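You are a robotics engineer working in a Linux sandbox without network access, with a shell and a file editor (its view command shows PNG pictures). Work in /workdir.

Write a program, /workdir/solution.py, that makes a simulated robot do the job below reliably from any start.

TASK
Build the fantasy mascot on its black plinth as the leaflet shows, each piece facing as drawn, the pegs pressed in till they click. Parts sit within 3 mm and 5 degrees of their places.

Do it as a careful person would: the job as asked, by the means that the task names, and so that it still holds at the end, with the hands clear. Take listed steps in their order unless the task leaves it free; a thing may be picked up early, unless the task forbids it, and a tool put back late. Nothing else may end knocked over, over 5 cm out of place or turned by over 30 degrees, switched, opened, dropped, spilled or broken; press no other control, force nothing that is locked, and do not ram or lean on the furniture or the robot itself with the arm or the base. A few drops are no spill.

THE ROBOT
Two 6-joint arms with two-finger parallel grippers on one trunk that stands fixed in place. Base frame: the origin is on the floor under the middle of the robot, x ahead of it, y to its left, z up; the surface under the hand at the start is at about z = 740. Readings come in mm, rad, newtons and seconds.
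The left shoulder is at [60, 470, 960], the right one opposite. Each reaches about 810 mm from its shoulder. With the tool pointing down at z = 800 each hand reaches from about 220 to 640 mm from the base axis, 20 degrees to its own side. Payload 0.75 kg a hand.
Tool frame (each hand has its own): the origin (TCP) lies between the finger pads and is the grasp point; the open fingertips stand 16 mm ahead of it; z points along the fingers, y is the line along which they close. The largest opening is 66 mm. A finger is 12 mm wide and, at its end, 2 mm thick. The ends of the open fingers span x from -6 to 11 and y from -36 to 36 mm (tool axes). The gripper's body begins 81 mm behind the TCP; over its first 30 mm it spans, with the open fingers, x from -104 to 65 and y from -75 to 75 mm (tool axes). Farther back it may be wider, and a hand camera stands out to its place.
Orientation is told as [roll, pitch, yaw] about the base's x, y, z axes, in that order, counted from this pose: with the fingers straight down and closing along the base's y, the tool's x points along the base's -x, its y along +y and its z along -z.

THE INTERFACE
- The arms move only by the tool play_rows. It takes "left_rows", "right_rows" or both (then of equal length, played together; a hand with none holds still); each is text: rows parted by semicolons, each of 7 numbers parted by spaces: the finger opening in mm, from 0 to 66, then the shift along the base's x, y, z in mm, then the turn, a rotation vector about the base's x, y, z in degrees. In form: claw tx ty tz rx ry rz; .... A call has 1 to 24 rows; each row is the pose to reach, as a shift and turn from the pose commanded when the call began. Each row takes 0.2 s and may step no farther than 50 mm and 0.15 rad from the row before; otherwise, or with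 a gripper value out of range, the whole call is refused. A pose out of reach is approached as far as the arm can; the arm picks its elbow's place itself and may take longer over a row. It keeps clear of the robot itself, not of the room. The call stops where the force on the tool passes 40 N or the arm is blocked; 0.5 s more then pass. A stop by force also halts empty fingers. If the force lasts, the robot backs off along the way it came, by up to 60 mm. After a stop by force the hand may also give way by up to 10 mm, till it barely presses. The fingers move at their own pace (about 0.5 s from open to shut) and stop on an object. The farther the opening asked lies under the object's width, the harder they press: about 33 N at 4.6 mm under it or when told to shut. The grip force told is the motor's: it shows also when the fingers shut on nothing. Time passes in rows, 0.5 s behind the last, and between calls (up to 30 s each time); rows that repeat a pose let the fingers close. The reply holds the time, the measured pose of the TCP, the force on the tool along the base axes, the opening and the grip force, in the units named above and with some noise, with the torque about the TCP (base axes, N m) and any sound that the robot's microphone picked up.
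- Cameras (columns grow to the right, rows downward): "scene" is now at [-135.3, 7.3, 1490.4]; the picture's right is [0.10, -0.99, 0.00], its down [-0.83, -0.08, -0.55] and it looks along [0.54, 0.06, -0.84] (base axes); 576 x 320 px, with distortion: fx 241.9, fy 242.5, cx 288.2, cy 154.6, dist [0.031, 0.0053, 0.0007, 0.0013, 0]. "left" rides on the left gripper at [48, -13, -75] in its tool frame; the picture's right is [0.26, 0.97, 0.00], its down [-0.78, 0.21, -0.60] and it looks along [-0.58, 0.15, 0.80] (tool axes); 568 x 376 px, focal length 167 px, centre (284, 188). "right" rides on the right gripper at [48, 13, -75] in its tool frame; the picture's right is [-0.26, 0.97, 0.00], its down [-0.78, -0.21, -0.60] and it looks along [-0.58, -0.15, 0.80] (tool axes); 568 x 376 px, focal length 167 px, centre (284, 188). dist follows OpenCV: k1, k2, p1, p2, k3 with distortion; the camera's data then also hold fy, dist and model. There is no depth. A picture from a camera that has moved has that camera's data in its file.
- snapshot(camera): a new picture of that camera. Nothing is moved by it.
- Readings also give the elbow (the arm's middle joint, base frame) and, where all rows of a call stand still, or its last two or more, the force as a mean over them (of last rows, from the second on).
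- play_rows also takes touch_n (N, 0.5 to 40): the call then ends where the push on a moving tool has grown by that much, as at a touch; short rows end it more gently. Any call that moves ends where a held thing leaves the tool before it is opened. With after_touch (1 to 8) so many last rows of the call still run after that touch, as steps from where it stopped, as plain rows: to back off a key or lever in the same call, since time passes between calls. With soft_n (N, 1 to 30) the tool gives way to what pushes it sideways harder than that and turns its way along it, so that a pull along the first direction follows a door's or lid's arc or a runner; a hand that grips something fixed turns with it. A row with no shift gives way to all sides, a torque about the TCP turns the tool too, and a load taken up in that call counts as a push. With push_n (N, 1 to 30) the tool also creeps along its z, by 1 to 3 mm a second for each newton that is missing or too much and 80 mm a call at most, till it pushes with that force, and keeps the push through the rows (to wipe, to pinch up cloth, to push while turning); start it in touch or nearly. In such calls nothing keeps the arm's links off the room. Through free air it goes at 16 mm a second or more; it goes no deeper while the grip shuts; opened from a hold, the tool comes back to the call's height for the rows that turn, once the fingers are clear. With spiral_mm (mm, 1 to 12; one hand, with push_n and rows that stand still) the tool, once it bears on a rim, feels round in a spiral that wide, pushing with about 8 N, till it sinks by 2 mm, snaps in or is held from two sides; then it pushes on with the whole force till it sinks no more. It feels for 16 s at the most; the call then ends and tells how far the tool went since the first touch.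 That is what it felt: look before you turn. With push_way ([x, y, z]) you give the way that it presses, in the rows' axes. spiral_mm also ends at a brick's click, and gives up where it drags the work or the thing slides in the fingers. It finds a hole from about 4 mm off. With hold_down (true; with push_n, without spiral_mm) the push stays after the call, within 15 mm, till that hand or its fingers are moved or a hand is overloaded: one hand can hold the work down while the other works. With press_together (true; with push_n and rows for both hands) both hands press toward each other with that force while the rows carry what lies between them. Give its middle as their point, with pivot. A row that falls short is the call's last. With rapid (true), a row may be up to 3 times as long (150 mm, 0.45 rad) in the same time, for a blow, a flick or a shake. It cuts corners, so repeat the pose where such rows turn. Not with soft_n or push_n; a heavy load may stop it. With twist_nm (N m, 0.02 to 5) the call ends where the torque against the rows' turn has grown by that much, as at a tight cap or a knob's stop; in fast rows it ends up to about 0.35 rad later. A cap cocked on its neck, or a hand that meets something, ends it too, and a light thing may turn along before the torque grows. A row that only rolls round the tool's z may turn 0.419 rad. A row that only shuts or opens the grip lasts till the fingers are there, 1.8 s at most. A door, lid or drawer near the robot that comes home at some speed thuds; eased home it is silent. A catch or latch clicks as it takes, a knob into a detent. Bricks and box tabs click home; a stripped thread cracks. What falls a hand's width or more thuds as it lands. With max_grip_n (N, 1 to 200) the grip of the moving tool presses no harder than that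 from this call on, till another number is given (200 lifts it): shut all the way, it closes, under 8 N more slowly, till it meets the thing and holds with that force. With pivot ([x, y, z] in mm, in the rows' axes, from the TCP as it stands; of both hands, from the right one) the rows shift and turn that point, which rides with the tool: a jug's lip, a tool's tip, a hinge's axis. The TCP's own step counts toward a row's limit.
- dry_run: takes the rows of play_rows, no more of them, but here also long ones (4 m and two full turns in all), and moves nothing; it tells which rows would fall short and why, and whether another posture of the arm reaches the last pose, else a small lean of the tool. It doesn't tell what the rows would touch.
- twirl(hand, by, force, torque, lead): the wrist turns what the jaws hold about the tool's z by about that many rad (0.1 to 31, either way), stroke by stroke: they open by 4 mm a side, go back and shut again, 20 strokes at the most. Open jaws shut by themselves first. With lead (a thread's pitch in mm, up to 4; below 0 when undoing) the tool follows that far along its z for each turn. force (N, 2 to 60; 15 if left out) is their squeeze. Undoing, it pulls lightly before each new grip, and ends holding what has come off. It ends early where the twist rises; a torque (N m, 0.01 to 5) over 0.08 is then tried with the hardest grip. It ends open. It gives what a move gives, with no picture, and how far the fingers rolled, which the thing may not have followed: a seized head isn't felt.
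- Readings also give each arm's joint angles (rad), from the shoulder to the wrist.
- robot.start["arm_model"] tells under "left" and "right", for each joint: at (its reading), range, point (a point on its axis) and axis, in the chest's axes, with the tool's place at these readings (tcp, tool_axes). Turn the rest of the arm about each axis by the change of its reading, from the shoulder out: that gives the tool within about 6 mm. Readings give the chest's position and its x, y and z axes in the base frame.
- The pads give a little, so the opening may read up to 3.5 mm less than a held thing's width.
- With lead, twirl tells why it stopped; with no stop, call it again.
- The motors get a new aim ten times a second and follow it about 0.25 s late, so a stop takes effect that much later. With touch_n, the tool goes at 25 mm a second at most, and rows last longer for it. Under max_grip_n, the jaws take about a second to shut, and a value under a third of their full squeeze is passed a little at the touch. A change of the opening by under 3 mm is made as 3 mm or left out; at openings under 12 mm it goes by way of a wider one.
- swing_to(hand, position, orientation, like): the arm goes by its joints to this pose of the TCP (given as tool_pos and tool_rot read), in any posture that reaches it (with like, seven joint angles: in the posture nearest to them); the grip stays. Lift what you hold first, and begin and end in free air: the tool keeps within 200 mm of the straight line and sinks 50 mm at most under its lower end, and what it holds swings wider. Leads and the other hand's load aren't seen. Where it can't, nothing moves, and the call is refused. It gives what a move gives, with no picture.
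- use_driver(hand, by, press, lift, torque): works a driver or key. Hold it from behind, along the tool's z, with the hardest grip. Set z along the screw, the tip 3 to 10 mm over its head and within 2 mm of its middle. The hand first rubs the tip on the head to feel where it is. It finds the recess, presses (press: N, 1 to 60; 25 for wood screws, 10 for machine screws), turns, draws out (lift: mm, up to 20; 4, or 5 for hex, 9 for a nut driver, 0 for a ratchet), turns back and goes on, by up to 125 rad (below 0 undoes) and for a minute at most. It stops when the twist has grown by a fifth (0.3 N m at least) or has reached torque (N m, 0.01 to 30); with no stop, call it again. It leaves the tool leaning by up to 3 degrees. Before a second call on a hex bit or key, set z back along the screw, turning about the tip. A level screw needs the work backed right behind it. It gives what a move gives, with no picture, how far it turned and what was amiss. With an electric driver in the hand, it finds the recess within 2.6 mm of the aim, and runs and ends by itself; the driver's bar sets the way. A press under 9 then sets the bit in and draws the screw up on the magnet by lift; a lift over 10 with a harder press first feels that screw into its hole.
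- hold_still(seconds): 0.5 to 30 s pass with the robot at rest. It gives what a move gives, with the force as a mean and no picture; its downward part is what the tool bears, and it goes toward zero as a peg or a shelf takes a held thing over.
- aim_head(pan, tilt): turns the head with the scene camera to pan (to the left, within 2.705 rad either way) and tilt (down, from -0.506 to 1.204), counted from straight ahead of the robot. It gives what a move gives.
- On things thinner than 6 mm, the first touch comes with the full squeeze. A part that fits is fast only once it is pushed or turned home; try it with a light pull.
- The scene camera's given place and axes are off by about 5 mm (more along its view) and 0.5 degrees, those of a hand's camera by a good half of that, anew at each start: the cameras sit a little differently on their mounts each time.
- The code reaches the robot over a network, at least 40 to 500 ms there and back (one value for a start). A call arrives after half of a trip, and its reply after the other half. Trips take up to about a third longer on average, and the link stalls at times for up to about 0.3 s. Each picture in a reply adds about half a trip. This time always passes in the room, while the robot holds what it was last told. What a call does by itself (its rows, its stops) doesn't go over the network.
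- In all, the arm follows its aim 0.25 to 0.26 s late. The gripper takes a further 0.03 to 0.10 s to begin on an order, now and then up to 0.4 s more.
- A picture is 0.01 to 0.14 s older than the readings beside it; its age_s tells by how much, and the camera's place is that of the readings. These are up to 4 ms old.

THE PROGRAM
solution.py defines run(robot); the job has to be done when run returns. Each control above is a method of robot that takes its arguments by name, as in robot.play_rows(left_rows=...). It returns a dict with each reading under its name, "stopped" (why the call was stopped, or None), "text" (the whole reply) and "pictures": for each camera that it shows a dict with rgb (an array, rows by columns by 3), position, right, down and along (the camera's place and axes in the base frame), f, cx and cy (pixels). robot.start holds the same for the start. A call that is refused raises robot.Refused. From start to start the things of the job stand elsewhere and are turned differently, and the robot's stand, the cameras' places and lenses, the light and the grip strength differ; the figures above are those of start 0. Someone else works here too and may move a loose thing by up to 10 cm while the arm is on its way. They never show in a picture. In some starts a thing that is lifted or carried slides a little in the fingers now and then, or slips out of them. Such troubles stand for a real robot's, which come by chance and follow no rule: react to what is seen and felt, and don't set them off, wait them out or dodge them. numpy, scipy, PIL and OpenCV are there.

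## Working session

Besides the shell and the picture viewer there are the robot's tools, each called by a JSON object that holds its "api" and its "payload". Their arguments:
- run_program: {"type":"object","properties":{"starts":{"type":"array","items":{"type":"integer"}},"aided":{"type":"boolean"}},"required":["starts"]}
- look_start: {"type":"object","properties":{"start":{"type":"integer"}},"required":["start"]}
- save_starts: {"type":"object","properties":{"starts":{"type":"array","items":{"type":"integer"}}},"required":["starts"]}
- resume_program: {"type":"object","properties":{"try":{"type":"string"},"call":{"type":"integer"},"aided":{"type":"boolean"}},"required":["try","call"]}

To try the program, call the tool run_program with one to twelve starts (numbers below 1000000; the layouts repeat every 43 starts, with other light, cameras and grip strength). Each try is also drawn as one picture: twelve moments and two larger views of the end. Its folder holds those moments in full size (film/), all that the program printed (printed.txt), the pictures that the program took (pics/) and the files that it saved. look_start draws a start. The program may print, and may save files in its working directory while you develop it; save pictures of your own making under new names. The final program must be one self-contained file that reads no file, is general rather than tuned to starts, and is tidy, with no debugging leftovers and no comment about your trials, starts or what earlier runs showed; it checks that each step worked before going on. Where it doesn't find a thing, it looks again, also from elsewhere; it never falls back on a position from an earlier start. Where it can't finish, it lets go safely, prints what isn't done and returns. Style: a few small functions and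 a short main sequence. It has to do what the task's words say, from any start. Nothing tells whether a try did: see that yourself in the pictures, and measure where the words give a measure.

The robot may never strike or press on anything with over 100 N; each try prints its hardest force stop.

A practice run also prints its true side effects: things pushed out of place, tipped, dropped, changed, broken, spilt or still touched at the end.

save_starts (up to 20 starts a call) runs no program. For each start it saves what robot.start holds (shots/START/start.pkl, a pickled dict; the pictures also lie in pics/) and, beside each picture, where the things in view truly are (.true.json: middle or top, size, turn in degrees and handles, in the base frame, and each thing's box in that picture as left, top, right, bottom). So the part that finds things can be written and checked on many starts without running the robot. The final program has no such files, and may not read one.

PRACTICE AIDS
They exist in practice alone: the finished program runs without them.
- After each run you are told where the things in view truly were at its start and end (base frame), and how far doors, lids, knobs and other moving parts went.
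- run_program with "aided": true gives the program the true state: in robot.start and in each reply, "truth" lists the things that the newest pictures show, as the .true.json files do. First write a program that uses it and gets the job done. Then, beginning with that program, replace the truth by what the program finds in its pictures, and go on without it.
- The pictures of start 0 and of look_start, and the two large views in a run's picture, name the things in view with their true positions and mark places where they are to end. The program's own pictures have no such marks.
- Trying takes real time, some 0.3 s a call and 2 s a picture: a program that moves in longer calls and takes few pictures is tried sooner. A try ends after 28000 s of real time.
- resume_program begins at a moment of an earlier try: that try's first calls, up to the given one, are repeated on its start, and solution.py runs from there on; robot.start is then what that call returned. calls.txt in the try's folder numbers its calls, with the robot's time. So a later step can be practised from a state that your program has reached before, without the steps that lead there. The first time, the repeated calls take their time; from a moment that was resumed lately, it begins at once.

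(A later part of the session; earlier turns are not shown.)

View /workdir/v/a.png

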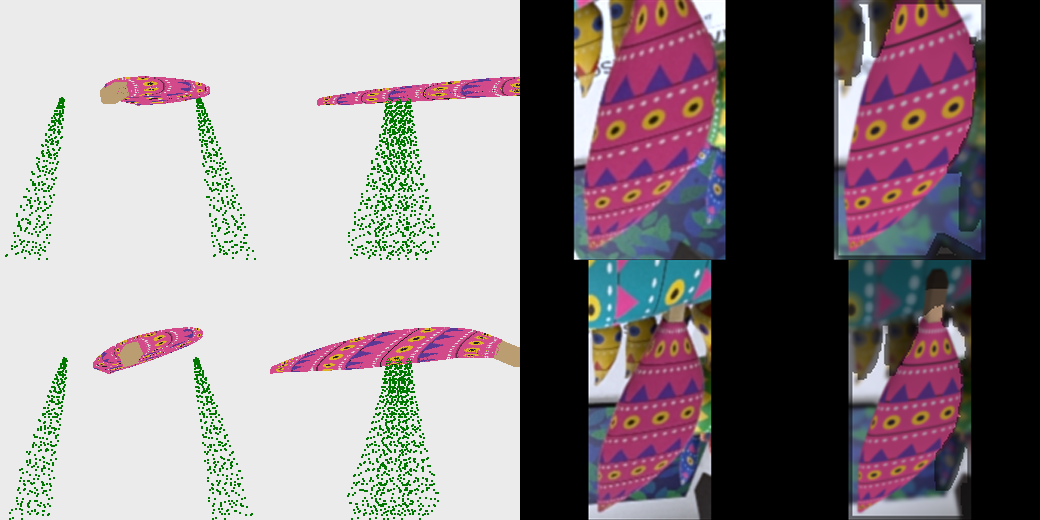

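```bash
cd /workdir; wc -l src/*.py dev.py; cat src/f_arm.py src/k_move.py
```

```text
    87 src/a_geo.py
   117 src/b_parts.py
   138 src/c_model.py
   123 src/d_compare.py
    60 src/e_kin.py
    85 src/f_arm.py
    91 src/g_world.py
   157 src/h_view.py
   165 src/i_find.py
   255 src/k_move.py
    70 src/l_survey.py
   253 src/m_search.py
    92 src/n_grasp.py
   132 src/o_plan.py
   223 src/p_hands.py
   252 src/q_seat.py
   174 src/r_main.py
   101 dev.py
  2575 total
# ---------------------------------------------------------------- moving the arms


class Arm:
    """One arm. Readings and aims are the motors' angles; q, tool and camera are the calibrated ones."""

    def __init__(self, world, name):
        self.world, self.name, self.side = world, name, SIDES[name]
        self.offset, self.mount, self.trim = np.zeros((3, 6))
        self.claw, self.other, self.astray = 66., None, True
        self.load, self.grip, self.grasp = None, None, None
        self.note(world.robot.start)
        self.aim = self.reading

    def note(self, reply):
        self.reading = np.delete(reply[self.name + '_joint angles'], 2)
        self.opening, self.force = reply[self.name + '_opening'], np.array(reply[self.name + '_ft_force'])
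        R = Rotation.from_euler('xyz', reply[self.name + '_tool_rot']).as_matrix() @ DOWN
        self.note_pose(pose(R, reply[self.name + '_tool_pos']))

    def note_pose(self, T):
        """Takes the joint angles from the tool's pose, which is read more finely."""
        finer = joints_for(self.side, T)
        if np.abs(finer - self.reading).max() < .1:
            self.reading = finer
        if self.load:
            self.load.T = self.tool @ self.grip

    @property
    def q(self):
        return self.reading + self.offset

    @property
    def tool(self):
        return chain(self.side, self.q)[0]

    @property
    def lens(self):
        return lens(self.side) @ step_pose(self.mount)

    def rows(self, aims):
        here, poses = chain(self.side, self.aim)[0], chain(self.side, aims)[0]
        turns = np.degrees(turn_of(poses[:, :3, :3] @ here[:3, :3].T))
        rows = np.c_[np.full(len(aims), self.claw), poses[:, :3, 3] - here[:3, 3], turns]
        return ';'.join(' '.join('%.3f' % value for value in row) for row in rows)

    def resync(self):
        """Commands the pose that the arm is in, so that its aim is known again."""
        self.aim, self.astray = resting_aim(self, self.q), True
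        T = chain(self.side, self.aim)[0]
        angles = Rotation.from_matrix(T[:3, :3] @ DOWN).as_euler('xyz')
        with suppress(self.world.robot.Refused):
            reply = self.world.call('swing_to', hand=self.name, position=T[:3, 3].tolist(),
                                    orientation=angles.tolist(), like=np.insert(self.aim, 2, 0).tolist())
            self.astray = bool(cut_short(reply))


def row_steps(side, way, pace=1.):
    """Aims along a way in joint space, one for each row."""
    fine = np.vstack([np.linspace(a, b, 40, endpoint=False) for a, b in zip(way, way[1:])] + [way[-1]])
    T = chain(side, fine)[0]
    cost = np.max([norm(np.diff(T[:, :3, 3], axis=0)) / 45, np.abs(np.diff(fine, axis=0)).max(1) / .3,
                   norm(turn_of(T[1:, :3, :3] @ np.swapaxes(T[:-1, :3, :3], 1, 2))) / .135], 0)
    cost = np.r_[0, np.cumsum(cost / pace + 1e-9)]
    marks = np.linspace(0, cost[-1], int(cost[-1]) + 2)[1:]
    return np.stack([np.interp(marks, cost, column) for column in fine.T], 1)


def cut_short(reply):
    return reply['stopped'] or 'out of reach' in reply['text']


def play(aims, rest=1, **options):
    """Plays a list of aims for each given arm and returns the last reply."""
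    count = max(len(a) for a in aims.values()) + rest
    aims = {arm: np.array(a)[np.minimum(np.arange(count), len(a) - 1)] for arm, a in aims.items()}
    world = next(iter(aims)).world
    for i in range(0, count, 24):
        rows = {arm.name + '_rows': arm.rows(a[i:i + 24]) for arm, a in aims.items()}
        reply = world.call('play_rows', **rows, **options)
        for arm, a in aims.items():
            arm.aim = a[i:i + 24][-1]
        if cut_short(reply):
            break
    return reply
# ---------------------------------------------------------------- keeping clear


class Trouble(Exception):
    """A step did not work out."""


class Stopped(Trouble):
    """A move was cut short."""


def placed(T, balls):
    """Balls (x, y, z, radius) carried by poses."""
    centres = apply(T, balls[..., :3])
    return np.concatenate([centres, np.broadcast_to(balls[..., 3:], centres.shape[:-1] + (1,))], -1)


def padded_hand(opening):
    """The hand's balls with a margin that grows away from the fingertips."""
    balls = hand_balls(opening)
    balls[..., 3] += .035 * np.clip(10 - balls[..., 2], 0, 130)
    return balls


def forearm_balls(side, q):
    points = chain(side, q)[1]
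    share = np.linspace(.15, 1, 6)[:, None]
    centres = points[..., 3:4, :] * (1 - share) + points[..., 2:3, :] * share
    return np.concatenate([centres, np.full_like(centres[..., :1], 38)], -1)


def trunk_gap(arm, q):
    """How far a hand stays, by its readings, from the zone that the robot keeps free round its cart and its arms' feet."""
    rail = np.c_[box((-18, 18), (-75, 75), (-80, -110)), np.full(8, 6)]
    x, y, z, radius = np.moveaxis(placed(chain(arm.side, q - arm.offset)[0], np.r_[PALM, rail, [[0, 0, 0, 20]]]), -1, 0)
    sides = np.array([[x - 175, z - 833], [np.hypot(x - 14, np.abs(y) - 470) - 147, z - 889]])
    return (np.hypot(*np.maximum(sides, 0).swapaxes(0, 1)).min(0) - radius).min(-1)


@lru_cache
def piece_balls(kind):
    points = cloud(kind, 3.)[0]
    points = points[np.unique(np.floor(points / (12 if kind == 'body' else 6)), axis=0, return_index=True)[1]]
    return np.c_[points, np.ones(len(points))]


def ball_skins(balls):
    skins = []
    for *centre, radius in balls:
        k = np.arange(int(min(8 + 4 * radius, 120))) + .5
        z = 1 - 2 * k / len(k)
        skins.append(centre + radius * np.c_[np.sqrt(1 - z * z) * np.cos(2.4 * k), np.sqrt(1 - z * z) * np.sin(2.4 * k), z])
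    return np.vstack(skins)


class Obstacles:
    """The room as it is now, less some things, with some arms in it and with things that are yet to come."""

    def __init__(self, world, without=(), arms=(), coming=()):
        points = [thing.points() for thing in [*world.things[1:], *coming] if thing not in without]
        for arm in arms:
            points += [ball_skins(np.r_[placed(arm.tool, hand_balls(arm.claw if arm.load is None else arm.opening)),
                                        forearm_balls(arm.side, arm.q)])]
        self.tree = cKDTree(np.vstack(points + [world.clutter, np.zeros(3)]), balanced_tree=False)
        self.solids = world.blocks() + [planes_of(leaflet_corners(world.leaflet))]
        self.walls = np.maximum(np.abs(world.extent[:, 1]) + 135, 605)

    def gaps(self, balls, limit, table=TABLE):
        """The least clearance of each set of balls, counted up to a limit."""
        centres, radii = balls[..., :3], balls[..., 3]
        gaps = np.min([centres[..., 2] - table, centres[..., 1] + self.walls[0], self.walls[1] - centres[..., 1]], 0)
        for planes in self.solids:
            gaps = np.minimum(gaps, (centres @ planes[:, :3].T + planes[:, 3]).max(-1))
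        for chosen in (radii < 6, (radii >= 6) & (radii < 20), radii >= 20):
            if chosen.any():
                near = self.tree.query(centres[chosen], distance_upper_bound=radii[chosen].max() + limit)[0]
                gaps[chosen] = np.minimum(gaps[chosen], near)
        return np.minimum((gaps - radii).min(-1), limit)

    def room(self, arm, q, limit=25):
        """The clearance of an arm and its load at joint angles."""
        T = chain(arm.side, q)[0]
        balls = padded_hand(arm.claw) if arm.load is None else np.r_[
            padded_hand(arm.opening), placed(arm.grip, piece_balls(arm.load.kind))]
        gaps = self.gaps(np.concatenate([placed(T, balls), forearm_balls(arm.side, q)], -2), limit)
        return np.minimum(gaps, 4 * trunk_gap(arm, q))


def effort(q, other):
    """About how many rows a move between joint angles takes."""
    return norm((q - other) * [11, 11, 9, 5, 5, 5])


def route(obstacles, arm, goal):
    """A free way in joint space: straight, over the top, or by a random detour. None if there is none."""
    start, rise = arm.q, np.array([0, -1., 0, 0, 0, 0])
    ends = obstacles.room(arm, np.array([start, goal]))
    ways = [[start, start + a * rise, goal + b * rise, goal] for a, b in product((0, .1, .22, .4, .7), repeat=2)]
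    for _ in range(150):
        a, b = RANDOM.normal(size=(2, 6)) * [.2, .2, .2, .5, .4, .5] * RANDOM.uniform(.2, 1.3)
        ways.append([start, np.clip(start + a + .15 * rise, LOWEST, HIGHEST),
                     np.clip(goal + b + .15 * rise, LOWEST, HIGHEST), goal])
    for way in sorted(np.array(ways), key=lambda way: effort(way[1:], way[:-1]).sum()):
        for pace in (1.5, .25):
            steps = row_steps(arm.side, way, pace)
            tips = chain(arm.side, np.r_[[start], steps])[0][:, :3, 3]
            gone = np.cumsum(norm(np.diff(tips, axis=0)))
            needed = np.minimum(20, np.minimum(ends[0] + .2 * gone, ends[1] + .2 * (gone[-1] - gone)) - 4)
            if (obstacles.room(arm, steps) < needed).any():
                break
        else:
            return way


# ---------------------------------------------------------------- steering the soft arms

STIFFNESS = np.array([85., 285, 255, 60, 90, 15])


def lead(side, q, motion):
    """By how much the aims must lead the joints to make up for sag and for friction against a motion."""
    T, points, axes = chain(side, q)
    elbow, wrist = points[..., 2, :], points[..., 3, :]
    masses = (1, 7.8, .8 * elbow + .2 * points[..., 0, :]), (2, 7.4, .4 * elbow + .6 * wrist), (
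        5, 8.8, wrist + 110 * T[..., :3, 2] - 8 * T[..., :3, 0])
    load = sum(force / 1000 * (np.cross(middle[..., None, :] - points, -UP) * axes).sum(-1) * (np.arange(6) <= last)
               for last, force, middle in masses)
    band = np.array([2.7, 4, 7.7, 4.3, 3.5, 3.5]) + np.array([0, 1.25, 0, 0, 0, 0]) * np.abs(load)
    return (band * np.tanh(motion / .002) - np.array([0, 2.35, 2.2, 9, 2, 0]) * load) / 1000


def resting_aim(arm, q):
    return q - arm.offset + lead(arm.side, q, 0)


def aims_along(arm, way, pace=1.):
    """The rows' aims that take an arm along a way of true joint angles."""
    dense = [np.linspace(a, b, 6)[1:] for a, b in zip(way, way[1:])]
    motion = np.repeat(np.diff(way, axis=0), 5, axis=0)
    dense = np.vstack(dense)
    aims = dense - arm.offset + lead(arm.side, dense, motion) + arm.trim
    return row_steps(arm.side, np.r_[[arm.aim], aims], pace)


def check_hold(arm, lost=False):
    if arm.load and (lost or arm.opening < 1.5):
        kind, arm.load = arm.load.kind, None
        raise Trouble('the %s slipped out of the fingers' % kind)


def follow(ways, pace=1., still=False, **options):
    """Moves arms along their ways. With still, the aims end where friction holds the joints best."""
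    aims = {arm: aims_along(arm, way, pace) for arm, way in ways.items()}
    if still:
        for arm, way in ways.items():
            middle = resting_aim(arm, way[-1]) + arm.trim
            aims[arm] = np.r_[aims[arm], [aims[arm][-1]] * 2, [middle]]
    reply = play(aims, rest=0 if still else 1, **options)
    for arm, way in ways.items(): note_move(arm, way, still)  # DEV
    if cut_short(reply):
        say('CUT', [line for line in reply['text'].split('\n') if 'row' in line])  # DEV
        for arm in ways:
            arm.resync()
    for arm in ways:
        check_hold(arm, '%s hand): the held thing left' % arm.name in reply['text'])
    if cut_short(reply):
        raise Stopped('the arm was stopped')


def straight(arm, *poses):
    """The way on which the tool goes from pose to pose in straight lines."""
    way, here = [arm.q], arm.tool
    for T in poses:
        count = int(norm(T[:3, 3] - here[:3, 3]) / 15) + 1
        step = step_of(inv(here) @ T)
        way += list(joints_for(arm.side, here @ step_pose(np.linspace(0, 1, count + 1)[1:, None] * step)))
        here = T
    if slack(np.array(way[1:])).min() < -.12 or np.abs(np.diff(way, axis=0)).max() > .6:
        raise Trouble('a pose is out of reach')
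    return np.array(way)


def glide(arm, *poses, pace=.5, still=False, **options):
    follow({arm: straight(arm, *poses)}, pace, still, **options)


def home(arm):
    return joints_for(arm.side, pose(spin(1, -.5) @ DOWN, [330, 480 * arm.side, 1010]))


def arm_balls(arm, q):
    return np.concatenate([placed(chain(arm.side, q)[0], hand_balls(66.)), forearm_balls(arm.side, q)], -2)


def between(balls, others):
    return (cdist(balls[:, :3], others[:, :3]) - balls[:, 3:] - others[:, 3]).min()


def make_room(world, arm, *postures):
    """Sends the other arm home if it is near where an arm has to go."""
    other = arm.other
    if min(between(arm_balls(arm, q), arm_balls(other, other.q)) for q in postures) < 70:
        travel(world, other, home(other))


def free_way(world, arm, goal):
    """A free way to joint angles; the other arm makes room if it has to."""
    way = route(Obstacles(world, [arm.load], [arm.other]), arm, goal)
    if way is None and effort(arm.other.q, home(arm.other)) > 1:
        aside = route(Obstacles(world, [arm.other.load], [arm]), arm.other, home(arm.other))
        if aside is not None:
            follow({arm.other: aside})
            way = route(Obstacles(world, [arm.load], [arm.other]), arm, goal)
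    if way is None:
        raise Trouble('there is no free way')
    return way


def travel(world, arm, goal, still=False):
    """Takes an arm to joint angles. After a stop it backs off, and goes on more slowly."""
    arm.trim, way = np.zeros(6), free_way(world, arm, goal)
    try:
        follow({arm: way}, still=still)
    except Stopped:
        steps = np.r_[way[:1], row_steps(arm.side, way)]
        follow({arm: np.array([arm.q, steps[max(effort(steps, arm.q).argmin() - 2, 0)]])}, .4)
        follow({arm: free_way(world, arm, goal)}, .4, still)
    if arm.astray:
        arm.resync()


def viewpoints(obstacles, arm, target, distances, lowest=.5, count=1500, room=18):
    """Free joint angles at which the camera has a point in the clear part of its picture, and the lines of sight."""
    bearing, height = RANDOM.uniform([-np.pi, np.sin(lowest)], [np.pi, 1], (count, 2)).T
    R = spin(2, bearing) @ spin(1, np.arccos(height)) @ DOWN @ spin(2, RANDOM.uniform(-np.pi, np.pi, count))
    sight = R @ unit(np.array([-.1, .05 * arm.side, 1]))
    eye = target - sight * RANDOM.uniform(*distances, (count, 1))
    q = joints_for(arm.side, pose(R, eye - R @ arm.lens[:3, 3]))
    keep = np.flatnonzero(slack(q) > .05)
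    keep = keep[obstacles.room(arm, q[keep], room + 1) > room]
    return q[keep], sight[keep]


def look_at(world, arms, target, distances, sights=()):
    """A picture of a point by the arm that gets there most easily, from another side than the given lines of sight."""
    options = []
    for arm in arms:
        q, sight = viewpoints(Obstacles(world, [arm.load]), arm, target, distances, .75)
        costs = effort(q, arm.q) + 4 * sight[:, 2] + sum(30 * np.maximum(.6 - norm(sight - old), 0) for old in sights)
        options += [(costs[i] + 3 * np.abs(q[i, 0]), arm, q[i]) for i in np.argsort(costs)[:3]]
    for _, arm, q in sorted(options, key=lambda option: option[0]):
        with suppress(Trouble):
            make_room(world, arm, q)
            travel(world, arm, q)
            return snapshot(world, arm.name)
```

```bash
cd /workdir; cat src/p_hands.py
```

```text
# ---------------------------------------------------------------- picking up and handing over


def set_claw(arm, opening):
    arm.claw = float(opening)
    play({arm: [arm.aim]})


def steer(arm, T, pace=.3):
    """Moves the tool to a pose, and learns from what is left of the error."""
    glide(arm, T, pace=pace, still=True)
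    arm.trim = arm.trim + .3 * np.clip(joints_for(arm.side, T) - arm.q, -.01, .01)


def take_hold(arm, thing, grasp):
    """Goes in from the pose behind a grasp and shuts the fingers on the piece."""
    T = thing.T @ grasp.G[0]
    for _ in range(4):
        steer(arm, T @ shift(z=-10), .4)
        if norm(apply(inv(T), arm.tool[:3, 3]) + 10 * UP) < 1.2:
            break
    for _ in range(2):
        glide(arm, T, pace=.2, still=True)
        say('  at grasp', change(T, arm.tool), arm.force)  # DEV
        if norm(arm.tool[:3, 3] - T[:3, 3]) < 1.3:
            break
    else:
        play({arm: [resting_aim(arm, arm.q)]})
    opening, grip = arm.claw, inv(arm.tool) @ T @ inv(grasp.G[0])
    set_claw(arm, 0)
    say('  shut', thing.kind, arm.opening, grasp.width)  # DEV
    if not max(grasp.width[0] - 7, 2) < arm.opening < grasp.width[0] + 4:
        set_claw(arm, opening)
        glide(arm, arm.tool @ shift(z=-BACK), pace=.3)
        raise Trouble('the fingers missed the %s' % thing.kind)
    grip[1, 3] += grasp.G[0, :3, 1] @ (inv(grip)[:3, 3] - grasp.G[0, :3, 3])
    arm.load, arm.grip, arm.grasp = thing, grip, grasp


def let_go(arm, opening):
    arm.load = None
    set_claw(arm, opening)
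    glide(arm, arm.tool @ shift(z=-12), arm.tool @ shift(z=-BACK), pace=.3)


def held(arm):
    """The grasp that a hand has now."""
    return arm.grasp._replace(G=inv(arm.grip)[None], cost=np.zeros(1))


def holder_of(world):
    return next((arm for arm in world.arms if arm.load), None)


def both_views(world):
    return [snapshot(world, name) for name in SIDES]


def matched(result, limit):
    return (result.misfit < limit) & (result.pixels > 120)


def match(thing, views, sway, spread, pivot, scatter):
    """Fits a thing to views. If that fails, poses scattered about a pivot are tried. Tells whether it matches."""
    start, fronts = thing.T, [view.front([thing]) for view in views]
    result = fit([[thing]], views, [spread], (3, 2, 1.4, 1.4, 1, 1, .7), sway, fronts)
    say('  match', thing.kind, result.misfit, result.pixels, change(inv(pivot) @ start, inv(pivot) @ thing.T))  # DEV
    if matched(result, .4):
        return True
    moves = pivot @ step_pose(RANDOM.uniform(-1, 1, (40, 6)) * scatter) @ inv(pivot)
    trials = [Thing(thing.kind, T) for T in (thing.T, start, *moves @ start)]
    for grains, kept in (((3, 3, 2), 8), ((2, 1.4, 1.4), 2), ((1, 1, 1, .7, .7), 1)):
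        results = [fit([[trial]], views, [(6, np.minimum(5 * np.array(spread[1]), .2))], grains, sway, fronts) for trial in trials]
        seen = np.array([result.pixels[0] for result in results])
        order = np.argsort([result.misfit[0] for result in results] + (seen < .4 * np.median(seen)))
        trials, result = [trials[i] for i in order[:kept]], results[order[0]]
    say('  wide match', result.misfit, seen, change(inv(pivot) @ start, inv(pivot) @ trials[0].T))  # DEV
    thing.T = trials[0].T if matched(result, .45) else start
    return thing.T is not start


def leeway(arm, thing):
    """About what, and how far, a piece may have shifted and turned in a hand or on its own."""
    if arm:
        return arm.tool @ shift(PAD_MIDDLE, 0, 8), [10, 1, 10, .05, .6, .05]
    return shift(*thing.middle), [8, 8, 1, .03, .03, .3]


def fit_load(arm, views):
    """Measures how a piece sits in a hand, where it may have slid or swung."""
    check_hold(arm)
    sway = [(.3, .001) if view.arm is arm else (1.5, .005) for view in views]
    found = match(arm.load, views, sway, (2.5, .1), *leeway(arm, arm.load))
    arm.grip = inv(arm.tool) @ arm.load.T
    return found


def come_to(world, arm, thing, grasp, floor=None):
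    """Takes an open hand to the pose behind a grasp, and looks at the piece from there."""
    arm.claw = crowding(Obstacles(world, [thing]), arm, grasp, thing.T, floor)[1][0]
    q = joints_for(arm.side, thing.T @ grasp.G[0] @ pose(p=np.outer([-BACK, 0], UP)))
    make_room(world, arm, *q)
    travel(world, arm, q[0])
    if not match(thing, [snapshot(world, arm.name)], (.3, .001), (2, .04), *leeway(None, thing)):
        raise Trouble('the %s is not where it was' % thing.kind)


def lowest_of(thing):
    points = thing.points()
    return points[points[:, 2].argmin()]


def in_rack(world, points):
    """Which points lie within a rack."""
    return np.any([(points @ planes[:, :3].T + planes[:, 3]).max(-1) < -3
                   for planes in world.blocks()[:len(world.racks)]], 0)


def grain(view, grid):
    """The fine pattern that a picture shows on a grid of points in the racks' tops."""
    free = view.sample(shrink(view.front(), 7), grid) > view.project(grid)[1] - 8
    free = (free & in_rack(view.world, grid - 5 * UP)).astype(np.float32)
    seen = np.log(view.sample(view.level(1).mean(2), grid) + 10) * free
    return (blur(seen, 1) / (blur(free, 1) + 1e-3) - blur(seen, 4) / (blur(free, 4) + 1e-3)) * free


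def draw_out(world, arm):
    """Draws the held piece out of a rack. If the rack comes along, it is set back."""
    T, thing, before = arm.tool, arm.load, snapshot(world, arm.name)
    grid = np.dstack([*np.mgrid[-50.:51, -50:51] + lowest_of(thing)[:2, None, None], np.full((101, 101), DECK)])
    pattern = grain(before, grid)[4:-4, 4:-4]
    play({arm: [resting_aim(arm, arm.q)]})
    glide(arm, shift(z=DECK + 8 - lowest_of(thing)[2]) @ T, pace=.06)
    after = snapshot(world, arm.name)
    likeness = cv2.matchTemplate(grain(after, grid), pattern, cv2.TM_CCORR_NORMED).max()
    say('  DRAW', likeness, CLOCK[1], change(T, arm.tool), arm.force); dump((world, before, after, grid), 'draw_%d.pkl' % CLOCK[1])  # DEV
    if likeness < .4:
        glide(arm, T, pace=.1)
        let_go(arm, arm.grasp.passage[0] + 12)
        raise Trouble('the %s sticks in the rack' % thing.kind)


def pick(world, thing, arm, grasp):
    racked = in_rack(world, lowest_of(thing))
    come_to(world, arm, thing, grasp, floor_of(thing))
    take_hold(arm, thing, grasp)
    if racked:
        draw_out(world, arm)
    glide(arm, shift(z=RISE - 20 * racked) @ arm.tool, pace=.25)
    fit_load(arm, [snapshot(world, arm.name)])


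def meeting(world, giver, grasp):
    """Joint angles of both arms for a hand-over, the taker's still behind its grasp; None if there are none."""
    taker, count = giver.other, 6000
    tools = pose(Rotation.random(count, RANDOM).as_matrix(), RANDOM.uniform([250, -170, 830], [520, 170, 1050], (count, 3)))
    back = pose(p=np.outer([0, -BACK], UP))[:, None]
    a, b = joints_for(giver.side, tools @ back), joints_for(taker.side, tools @ giver.grip @ grasp.G[0] @ back)
    costs = short_of(np.minimum(slack(a), slack(b)).min(0), .35, .08, .1) + tools[:, 2, 3] / 60 + (
        effort(a[0], giver.q) + effort(b[1], taker.q)) / 12
    obstacles = Obstacles(world, [giver.load])
    for i in np.argsort(costs)[:min(np.isfinite(costs).sum(), 80)]:
        ours, theirs = arm_balls(giver, a[0, i]), arm_balls(taker, b[0, i])
        if (min(obstacles.room(giver, a[:, i]).min(), obstacles.room(taker, b[:, i]).min()) > 24
                and min(between(ours[-6:], theirs), between(ours, theirs[-6:])) > 30):
            return a[0, i], b[1, i]


def hand_over(world, giver, grasp, postures):
    taker, thing = giver.other, giver.load
    make_room(world, giver, postures[0])
    travel(world, giver, postures[0], still=True)
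    taker.claw = min(grasp.passage[0] + 12, 66)
    travel(world, taker, postures[1], still=True)
    views = both_views(world)
    fit_load(giver, views)
    fit([[thing]], views, [(2, .02)], (1, .7, .7), [(.2, .001) if view.arm is taker else (1.5, .005) for view in views])
    take_hold(taker, thing, grasp)
    let_go(giver, np.clip(giver.grasp.passage[0] + 10, 12, 66))
    taker.note_pose(chain(taker.side, taker.reading)[0])
    fit_load(taker, both_views(world))


def bring(world, arm, goal):
    """Hands the held piece over till it is in a grasp that can seat it. Returns the arm that has it then."""
    for hand_overs in (2, 1, 1, 0):
        obstacles, kind = Obstacles(world, [arm.load]), arm.load.kind
        stay = seatable(obstacles, arm, kind, held(arm), goal, 1).cost.min(initial=np.inf)
        say('  stay', stay)  # DEV
        if stay < HAND_OVER + 1.5 or stay < np.inf and not hand_overs:
            return arm
        options = takers(obstacles, arm.other, kind, goal, hand_overs)
        costs = clash(held(arm), options)[0] + options.cost
        say('  options', np.sort(costs)[:4])  # DEV
        for i in np.argsort(costs)[:min((costs < stay - 1).sum(), 8)]:
            postures = meeting(world, arm, options.take([i]))
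            if postures:
                hand_over(world, arm, options.take([i]), postures)
                arm = arm.other
                break
        else:
            if stay < np.inf:
                return arm
    raise Trouble('no grasp can seat the %s' % kind)


def lay_down(world, arm):
    """Puts the held piece down on a free part of the table."""
    thing, count = arm.load, 4000
    R = spin(2, RANDOM.uniform(-np.pi, np.pi, count)) @ RANDOM.choice(rest_attitudes(thing.kind), count)
    heights = -(R[:, 2] @ hull_of(thing.kind).T).min(1)
    places = np.c_[RANDOM.uniform(*world.extent, (count, 2)), TABLE + heights]
    poses, obstacles = pose(R, places - R @ middle_of(thing.kind)), Obstacles(world, [thing])
    free = obstacles.gaps(placed(poses, piece_balls(thing.kind)[::4]), 45, 0)
    ways = held(arm).take(np.zeros(count, int))._replace(G=poses @ inv(arm.grip))
    reach = norm(places[:, :2] - [60, 470 * arm.side])
    ways = ways.plus(strain(arm, ways, pose()) + short_of(free, 45, 8, 15) + heights / 4 + ((reach - 400) / 150) ** 2).varied(60)
    way = best_of({arm: ways.plus(crowding(obstacles, arm, ways, pose())[0])})[1]
    q = joints_for(arm.side, shift(z=RISE) @ way.G[0])
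    make_room(world, arm, q)
    travel(world, arm, q)
    glide(arm, way.G[0], pace=.15)
    let_go(arm, crowding(obstacles, arm, way, pose())[1][0])
```

```bash
cd /workdir; cat src/q_seat.py src/r_main.py
```

```text
# ---------------------------------------------------------------- seating a piece


def depth_of(kind):
    """How deep a piece's joint goes."""
    pegs = part_of(kind).get('pegs')
    return -pegs[0][3] if pegs else 12


def joint_of(kind):
    return np.array(JOINTS.get(kind, (0, 0, 0)), float)


def assembly(world):
    return [world.plinth] + [thing for thing in world.things if thing.seated]


def hosts_of(world, seat):
    """The things to go by in seating a piece."""
    legs = [thing for thing in assembly(world) if seat.kind == 'body' and thing.kind.endswith('leg')]
    return [host_of(world, seat)] + legs


def showing(obstacles, cameras, things, joint, reach):
    """How large the things' surfaces within about a reach of a joint show in cameras."""
    points = np.vstack([thing.points(2.) for thing in things])
    normals = np.vstack([cloud(thing.kind, 2.)[1] @ thing.T[:3, :3].T for thing in things])
    worth = norm(normals) / (reach ** 2 + norm(points - joint) ** 2) ** 2
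    chosen = RANDOM.choice(len(points), 24, p=worth / worth.sum())
    points, normals = points[chosen], unit(normals[chosen])
    x, y, z = np.moveaxis(apply(inv(cameras), points), -1, 0)
    rays, steps = unit(cameras[:, None, :3, 3] - points), np.cumsum(np.linspace(4, 9, 16))
    sizes = np.maximum((rays * normals).sum(-1), 0) * (np.abs(y + .58 * z) < .5 * z) * (np.abs(x) < 1.6 * z) * (130 / z) ** 2
    i, j = np.nonzero(sizes)
    lines = (points + 3 * normals)[j, None] + rays[i, j, None] * steps[:, None]
    sizes[i, j] *= obstacles.gaps(np.dstack([lines, np.tile(1.5 + steps / 25, (len(i), 1))]), 1) > 0
    return sizes.mean(1)


def watch(world, arm, groups, joint, views):
    """A picture that shows groups of things round a joint well, from another side than the given views; None if there is no way."""
    obstacles = Obstacles(world, [], [arm.other])
    q, sight = viewpoints(obstacles, arm, joint + 5 * UP, (115, 190), .1, 4000)
    q, sight = q[:250], sight[:250]
    cameras = chain(arm.side, q)[0] @ arm.lens
    costs = .02 * effort(q, arm.q) + sum(1.5 * (sight @ unit(joint - view.C[:3, 3])) ** 2 for view in views)
    for things, reach in product(groups, (15, 70)):
        costs -= .5 * np.log(showing(obstacles, cameras, things, joint, reach) + .01)
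    for i in np.argsort(costs)[:6]:
        way = route(obstacles, arm, q[i])
        if way is not None:
            say('  watch', len(q), costs[i].round(1), sight[i].round(2))  # DEV
            arm.trim = np.zeros(6)
            with suppress(Stopped):
                follow({arm: way}, still=True)
            return snapshot(world, arm.name)


def is_level(thing):
    return thing.kind in ('plinth', 'body')


def spread_of(host):
    return 2, (.001, .001, .01) if is_level(host) else .015


def move_mascot(world, moved, before):
    """Lets the rest of the mascot follow parts that have moved; small ones tell nothing of its turn."""
    T = moved[0].T
    move = pose(spin(2, turn_of(T[:3, :3] @ before[:3, :3].T)[2] * is_level(moved[0])), T[:3, 3]) @ shift(*-before[:3, 3])
    for other in assembly(world):
        if other not in moved:
            other.T = move @ other.T


def match_host(world, host, views):
    before = host.T
    found = match(host, views, (1.5, .005), spread_of(host), shift(*host.middle), [12, 12, 1, 0, 0, .1])
    move_mascot(world, [host], before)
    return found


def measure(world, thing, hosts, views):
    """Fits a piece and what it goes on to views. Tells whether both match; if not, their poses are kept."""
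    holder, pair = holder_of(world), [thing] + hosts
    for again in (False, True):
        before = [each.T for each in pair]
        result = fit([[thing], hosts], views, [(2, .04), spread_of(hosts[0])], (2, 1.4, 1, 1, .7, .7, .7), (1.2, .004))
        say('  measure', result.misfit, result.pixels, 'piece', change(before[0], thing.T), 'host', change(before[1], hosts[0].T))  # DEV
        found = matched(result, .48 if again else .38)
        if found.all():
            move_mascot(world, hosts + [thing], before[1])
            break
        for each, T in zip(pair, before):
            each.T = T
        if again or result.pixels.min() < 120:
            break
        if not found[1]:
            match_host(world, hosts[0], views)
        if not found[0]:
            match(thing, views, (1.2, .004), (2.5, .1), *leeway(holder, thing))
    if holder:
        holder.grip = inv(holder.tool) @ thing.T
    return found.all()


def sight_joint(world, thing, seat, views, arms):
    """Measures a piece against its seat, with a new picture by each of the arms in turn till both match."""
    hosts, joint = hosts_of(world, seat), apply(goal_of(world, seat), joint_of(seat.kind)) + 4 * UP
    for arm in arms:
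        view = watch(world, arm, [[thing], hosts], joint, [view for view in views if view.arm is arm])
        views += [view] if view else []
        if len(views) > 2 and measure(world, thing, hosts, views):
            return True
    return False


def pushing(arm, point, force):
    """By how much the aims must lead the joints for the hand to push at a point with a force."""
    return jacobian(arm.side, arm.q, point)[:3].T @ force / 1000 / STIFFNESS


def offset_of(thing, goal):
    """Where the end of a piece's joint is, from where it belongs, and how the piece is turned."""
    T, tip = inv(goal) @ thing.T, joint_of(thing.kind) - depth_of(thing.kind) * UP
    return apply(T, tip) - tip, turn_of(T[:3, :3])


def line_up(arm, goal, height):
    """Steers the held piece to a height over a pose."""
    for count in range(7):
        off, turned = offset_of(arm.load, goal)
        say('    off', off.round(2), np.degrees(turned).round(1))  # DEV
        if norm(off[:2]) < .5 + .1 * count and abs(off[2] - height) < 2.2 and norm(turned) < .02:
            break
        steer(arm, goal @ shift(z=height) @ inv(arm.grip))


def entered(thing, goal):
    off = offset_of(thing, goal)[0]
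    return off[2] < depth_of(thing.kind) - 3 and norm(off[:2]) < 2.5


def lower_in(arm, goal):
    """Lowers the held piece toward a pose, and again if the arm strayed. Tells whether it went in."""
    depth = depth_of(arm.load.kind)
    for _ in range(2):
        line_up(arm, goal, depth + 4)
        glide(arm, goal @ shift(z=.45 * depth) @ inv(arm.grip), pace=.12)
        off = offset_of(arm.load, goal)[0]
        say('  in?', entered(arm.load, goal), off.round(1), arm.force)  # DEV
        if entered(arm.load, goal):
            return True
        glide(arm, shift(z=depth + 6 - off[2]) @ arm.tool, pace=.2, still=True)
        if norm(off[:2]) < .8:
            break
    return False


def insert(world, arm, seat):
    """Puts the held piece's joint into its seat."""
    thing, depth, goal, clicks = arm.load, depth_of(seat.kind), goal_of(world, seat), world.clicks
    q = joints_for(arm.side, goal @ pose(p=np.outer([depth + 12, 0], UP)) @ inv(arm.grip))
    make_room(world, arm, *q)
    travel(world, arm, q[0], still=True)
    for attempt in range(7):
        check_hold(arm)
        if not sight_joint(world, thing, seat, [snapshot(world, arm.name)], [arm.other] * 4):
            raise Trouble('the %s or its seat is not to be seen' % seat.kind)
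        goal = goal_of(world, seat)
        if lower_in(arm, goal @ pose(p=spin(2, 2.4 * attempt)[0] * .3 * attempt)):
            glide(arm, goal @ shift(z=1) @ inv(arm.grip), pace=.15, still=True)
            say('  down', *offset_of(thing, goal))  # DEV
            measure(world, thing, hosts_of(world, seat), both_views(world))
            say('  seen', *offset_of(thing, goal_of(world, seat)))  # DEV
            if world.clicks > clicks or entered(thing, goal_of(world, seat)):
                thing.seated = True
                return
            glide(arm, shift(z=depth + 8) @ arm.tool, pace=.2, still=True)
    raise Trouble('the %s did not find its hole' % seat.kind)


def press(arm, T, point, most):
    """Pushes down from the tool's pose T, harder and harder, till it clicks or the fingers begin to slide."""
    rest, clicks, opening = resting_aim(arm, joints_for(arm.side, T)), arm.world.clicks, arm.opening
    for force in np.r_[5, 9, 12:most + 1:2]:
        reply = play({arm: np.linspace(arm.aim, rest + pushing(arm, point, -force * UP), 3)[1:]}, rest=0)
        if force < 10:
            start = arm.tool
        moved = apply(arm.tool @ inv(start), point) - point
        say('    press', force, moved.round(1), np.degrees(turn_of(arm.tool[:3, :3] @ T[:3, :3].T)).round(1), arm.force, arm.opening)  # DEV
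        if cut_short(reply):
            arm.resync()
        if cut_short(reply) or arm.world.clicks > clicks or norm(moved * [1, 1, 1.7]) > 4.5 or arm.opening < opening - .6:
            break
    say('  PRESSED', force, 'of', round(most), moved.round(1), arm.force, arm.opening - opening, arm.world.clicks - clicks)  # DEV
    play({arm: np.linspace(arm.aim, resting_aim(arm, arm.q), 4)[1:]})


def release(world, arm):
    let_go(arm, crowding(Obstacles(world, [arm.load]), arm, held(arm), arm.load.T)[1][0])


def press_held(world, arm, seat):
    """Presses the held piece in, as hard as its grasp will bear."""
    goal = goal_of(world, seat)
    T = goal @ shift(z=offset_of(arm.load, goal)[0][2]) @ inv(arm.grip)
    press(arm, T, apply(arm.tool, np.array([PAD_MIDDLE, 0, 8])), np.clip(20 + 45 * arm.grasp.wedge[0], 12, 34))


def best_of(options):
    """The arm with the best of its grasps, and that grasp."""
    arm = min(options, key=lambda arm: options[arm].cost.min(initial=np.inf))
    if not len(options[arm].cost):
        raise Trouble('no hand can get at the piece')
    return arm, options[arm].take([options[arm].cost.argmin()])


def press_anew(world, thing, seat, tried):
    """Takes a piece that stands loose in its seat where it widens under the fingers, and presses again."""
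    grasps, obstacles = unlike(grasps_of(thing.kind), tried), Obstacles(world, [thing])
    grasps = grasps.plus((np.clip(.3 - grasps.wedge, 0, .6) / .15) ** 2)
    arm, grasp = best_of({arm: seatable(obstacles, arm, thing.kind, grasps, thing.T, 200) for arm in world.arms})
    say('  ANEW', arm.name, tell(grasp))  # DEV
    tried.append(grasp.G[0])
    come_to(world, arm, thing, grasp)
    take_hold(arm, thing, grasp)
    fit_load(arm, [snapshot(world, arm.name)])
    press_held(world, arm, seat)
    release(world, arm)


def poke(world, thing, spot):
    """Presses on top of a piece with the shut fingertips."""
    points = cloud(thing.kind, 1.)[0]
    top = points[norm(points[:, :2] - spot) < 6, 2].max()
    R = Rotation.random(3000, RANDOM).as_matrix()
    R = R[R[:, 2, 2] < -.5]
    G = pose(R, np.c_[np.tile(spot, (len(R), 1)), top + np.abs(R[:, 2, :2]) @ [6, 2]]) @ shift(-PAD_MIDDLE, 0, -16)
    pokes, obstacles = Grasps(G, *np.zeros((3, len(G))), 3 + 3 * R[:, 2, 2]), Obstacles(world, [thing])
    options = {arm: pokes.plus(strain(arm, pokes, thing.T)).varied(60) for arm in world.arms}
    arm, way = best_of({arm: found.plus(crowding(obstacles, arm, found, thing.T)[0]) for arm, found in options.items()})
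    say('  POKE', arm.name, spot, tell(way))  # DEV
    T, arm.claw = thing.T @ way.G[0], 0.
    q = joints_for(arm.side, shift(z=RISE) @ T)
    make_room(world, arm, q)
    travel(world, arm, q)
    for height in (8, 6):
        steer(arm, shift(z=height) @ T)
    glide(arm, T, pace=.1)
    press(arm, T, apply(T, np.array([PAD_MIDDLE, 0, 16])), 30)
    glide(arm, shift(z=RISE) @ T)
# ---------------------------------------------------------------- the job


class Job:
    """A seat that is being filled: the piece for it, the grasps tried so far and the clicks heard before."""

    def __init__(self, world, seat):
        self.seat, self.thing, self.tried, self.clicks = seat, None, [], world.clicks
        self.presses = self.mishaps = 0


def survey(world):
    overview(world)
    sightings = calibrate_arms(world)
    views = sweep(world)
    world.leaflet, world.racks = find_leaflet(views, world.leaflet)[0], find_racks(views)
    world.widen(np.vstack(world.decks()))
    take_stock(world, views + [sighting.view for sighting in sightings])


def hardest(world, seats):
    """The seat that suffers most if the others are filled before it."""
    def drawback(seat, others):
        obstacles = Obstacles(world, coming=[Thing(other.kind, goal_of(world, other)) for other in others if other is not seat])
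        return min(seatable(obstacles, arm, seat.kind, grasps_of(seat.kind), goal_of(world, seat), 100).cost.min(initial=50)
                   for arm in world.arms)
    return seats[0] if len(seats) == 1 else max(seats, key=lambda seat: drawback(seat, seats) - drawback(seat, []))


def fetch(world, job):
    """Picks up a piece for a seat, and returns the arm that holds it."""
    seat, job.thing = job.seat, None
    plans = [(*plan, thing) for thing in world.things if thing.kind == seat.kind and not thing.seated
             for plan in plan_picks(world, thing, goal_of(world, seat), job.tried)]
    if not plans:
        raise Trouble('no %s can be picked up' % seat.kind)
    _, arm, grasp, hand_overs, job.thing = min(plans, key=lambda plan: plan[0])
    say('PLAN', seat.kind, seat.place, arm.name, hand_overs, tell(grasp), describe(job.thing))  # DEV
    job.tried.append(grasp.G[0])
    job.mishaps = 0
    pick(world, job.thing, arm, grasp)
    return arm


def place(world, job):
    """Brings a piece to its seat, puts it in and presses."""
    arm = bring(world, holder_of(world) or fetch(world, job), goal_of(world, job.seat))
    insert(world, arm, job.seat)
    if world.clicks == job.clicks:
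        job.tried.append(inv(arm.grip))
        press_held(world, arm, job.seat)
    release(world, arm)


def press_again(world, job):
    spots, job.presses = SPOTS.get(job.seat.kind), job.presses + 1
    if spots:
        poke(world, job.thing, spots[(job.presses - 1) % len(spots)])
    else:
        press_anew(world, job.thing, job.seat, job.tried)


def stands_in_seat(world, job):
    """Whether pictures show the piece in its seat."""
    thing, seat, last, views = job.thing, job.seat, job.thing.T, both_views(world)
    thing.T = goal_of(world, seat)
    seen = measure(world, thing, hosts_of(world, seat), views) or sight_joint(world, thing, seat, views, world.arms)
    say('SEAT', seat.kind, 'clicks', world.clicks - job.clicks, seen, change(goal_of(world, seat), thing.T), (inv(host_of(world, seat).T) @ thing.T)[:3, 3].round(1), 'to plinth', change(world.plinth.T, thing.T))  # DEV
    thing.seated = seen and entered(thing, goal_of(world, seat))
    if not seen:
        thing.T = last
    return thing.seated


def clear_hands(world, keep=False):
    """Lets go of what stands in the mascot, lays down or keeps what is carried, and takes the hands out of the way."""
    for arm in sorted(world.arms, key=lambda arm: arm.load is not None):
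        with suppress(Trouble):
            if arm.load and (arm.load.seated or arm.load is arm.other.load):
                release(world, arm)
            elif arm.load:
                glide(arm, shift(z=RISE) @ arm.tool, pace=.3)
        with suppress(Trouble):
            if arm.load and not keep:
                lay_down(world, arm)
        with suppress(Trouble):
            travel(world, arm, home(arm))


def views_of(world, place, distances):
    views, arms = [], [arm for arm in world.arms if not arm.load]
    for _ in range(3):
        view = look_at(world, arms, place, distances, [unit(place - view.C[:3, 3]) for view in views])
        views += [view] if view else []
    return views


def find_mascot(world):
    """Measures anew where the mascot stands."""
    anchor = [thing for thing in assembly(world) if is_level(thing)][-1]
    views = views_of(world, anchor.middle, (190, 260))
    if not match_host(world, anchor, views):
        before, world.plinth.T = world.plinth.T, find_plinth(views, world.plinth.T)[0]
        move_mascot(world, [world.plinth], before)
        if not match_host(world, anchor, views):
            moved, world.plinth.T = world.plinth.T, before
            move_mascot(world, [world.plinth], moved)


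def find_again(world, thing):
    """Looks for a loose piece where it was last, and round that place."""
    views = views_of(world, np.r_[thing.middle[:2], min(thing.middle[2], DECK)], (170, 230))
    if lowest_of(thing)[2] > DECK + 5 or not match(thing, views, (1.2, .004), (4, .1), *leeway(None, thing)):
        world.things.remove(thing)
        take_stock(world, views)


def recover(world, job):
    """Takes the hands out of the way and finds out how things stand."""
    thing, job.mishaps = job.thing, job.mishaps + 1
    near = thing and norm(thing.middle - apply(goal_of(world, job.seat), middle_of(thing.kind))) < 60
    clear_hands(world, job.mishaps < 2)
    if near:
        thing.seated = False
        find_mascot(world)
    if thing and not holder_of(world) and not (near and stands_in_seat(world, job)):
        job.thing = None
        find_again(world, thing)
    if lacking(world, job.seat.kind):
        take_stock(world, sweep(world))


def pressed_home(world, job):
    """Whether a piece that stands in its seat needs no more pressing."""
    return world.clicks > job.clicks or job.seat.kind == 'body'


def fill(world, seat):
    """Fills a seat; after a mishap it goes on from how things stand. Tells whether the piece is pressed home."""
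    job = Job(world, seat)
    for _ in range(12):
        try:
            if not (job.thing and job.thing.seated):
                place(world, job)
            elif pressed_home(world, job) or job.presses > 3:
                return pressed_home(world, job)
            else:
                press_again(world, job)
            if not stands_in_seat(world, job):
                raise Trouble('the %s is not in its seat' % seat.kind)
        except Trouble as trouble:
            trouble_dump(world, trouble)  # DEV
            with suppress(Trouble):
                recover(world, job)
            if 'picked up' in str(trouble) and _ > 0: break  # DEV
    clear_hands(world)  # DEV
    raise Trouble('the %s could not be fitted' % seat.kind)


def run(robot):
    robot = Spy(robot)  # DEV
    world = World(robot)
    survey(world)
    dump((world,), 'ck_survey_%d.pkl' % CLOCK[1])  # DEV
    say('FOUND', len(world.things) - 1, world.extent)  # DEV
    for _, step in groupby(SEATS, lambda seat: seat.kind.split()[-1]):
        seats = list(step)
        while seats:
            seat = hardest(world, seats)
            seats.remove(seat)
            if seat.host == 'plinth' or host_of(world, seat).seated:  # DEV
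                with suppress(Trouble): fill(world, seat)  # DEV
            dump((world,), 'ck%d_%d.pkl' % (len(assembly(world)) - 1, CLOCK[1]))  # DEV
    clear_hands(world)
```

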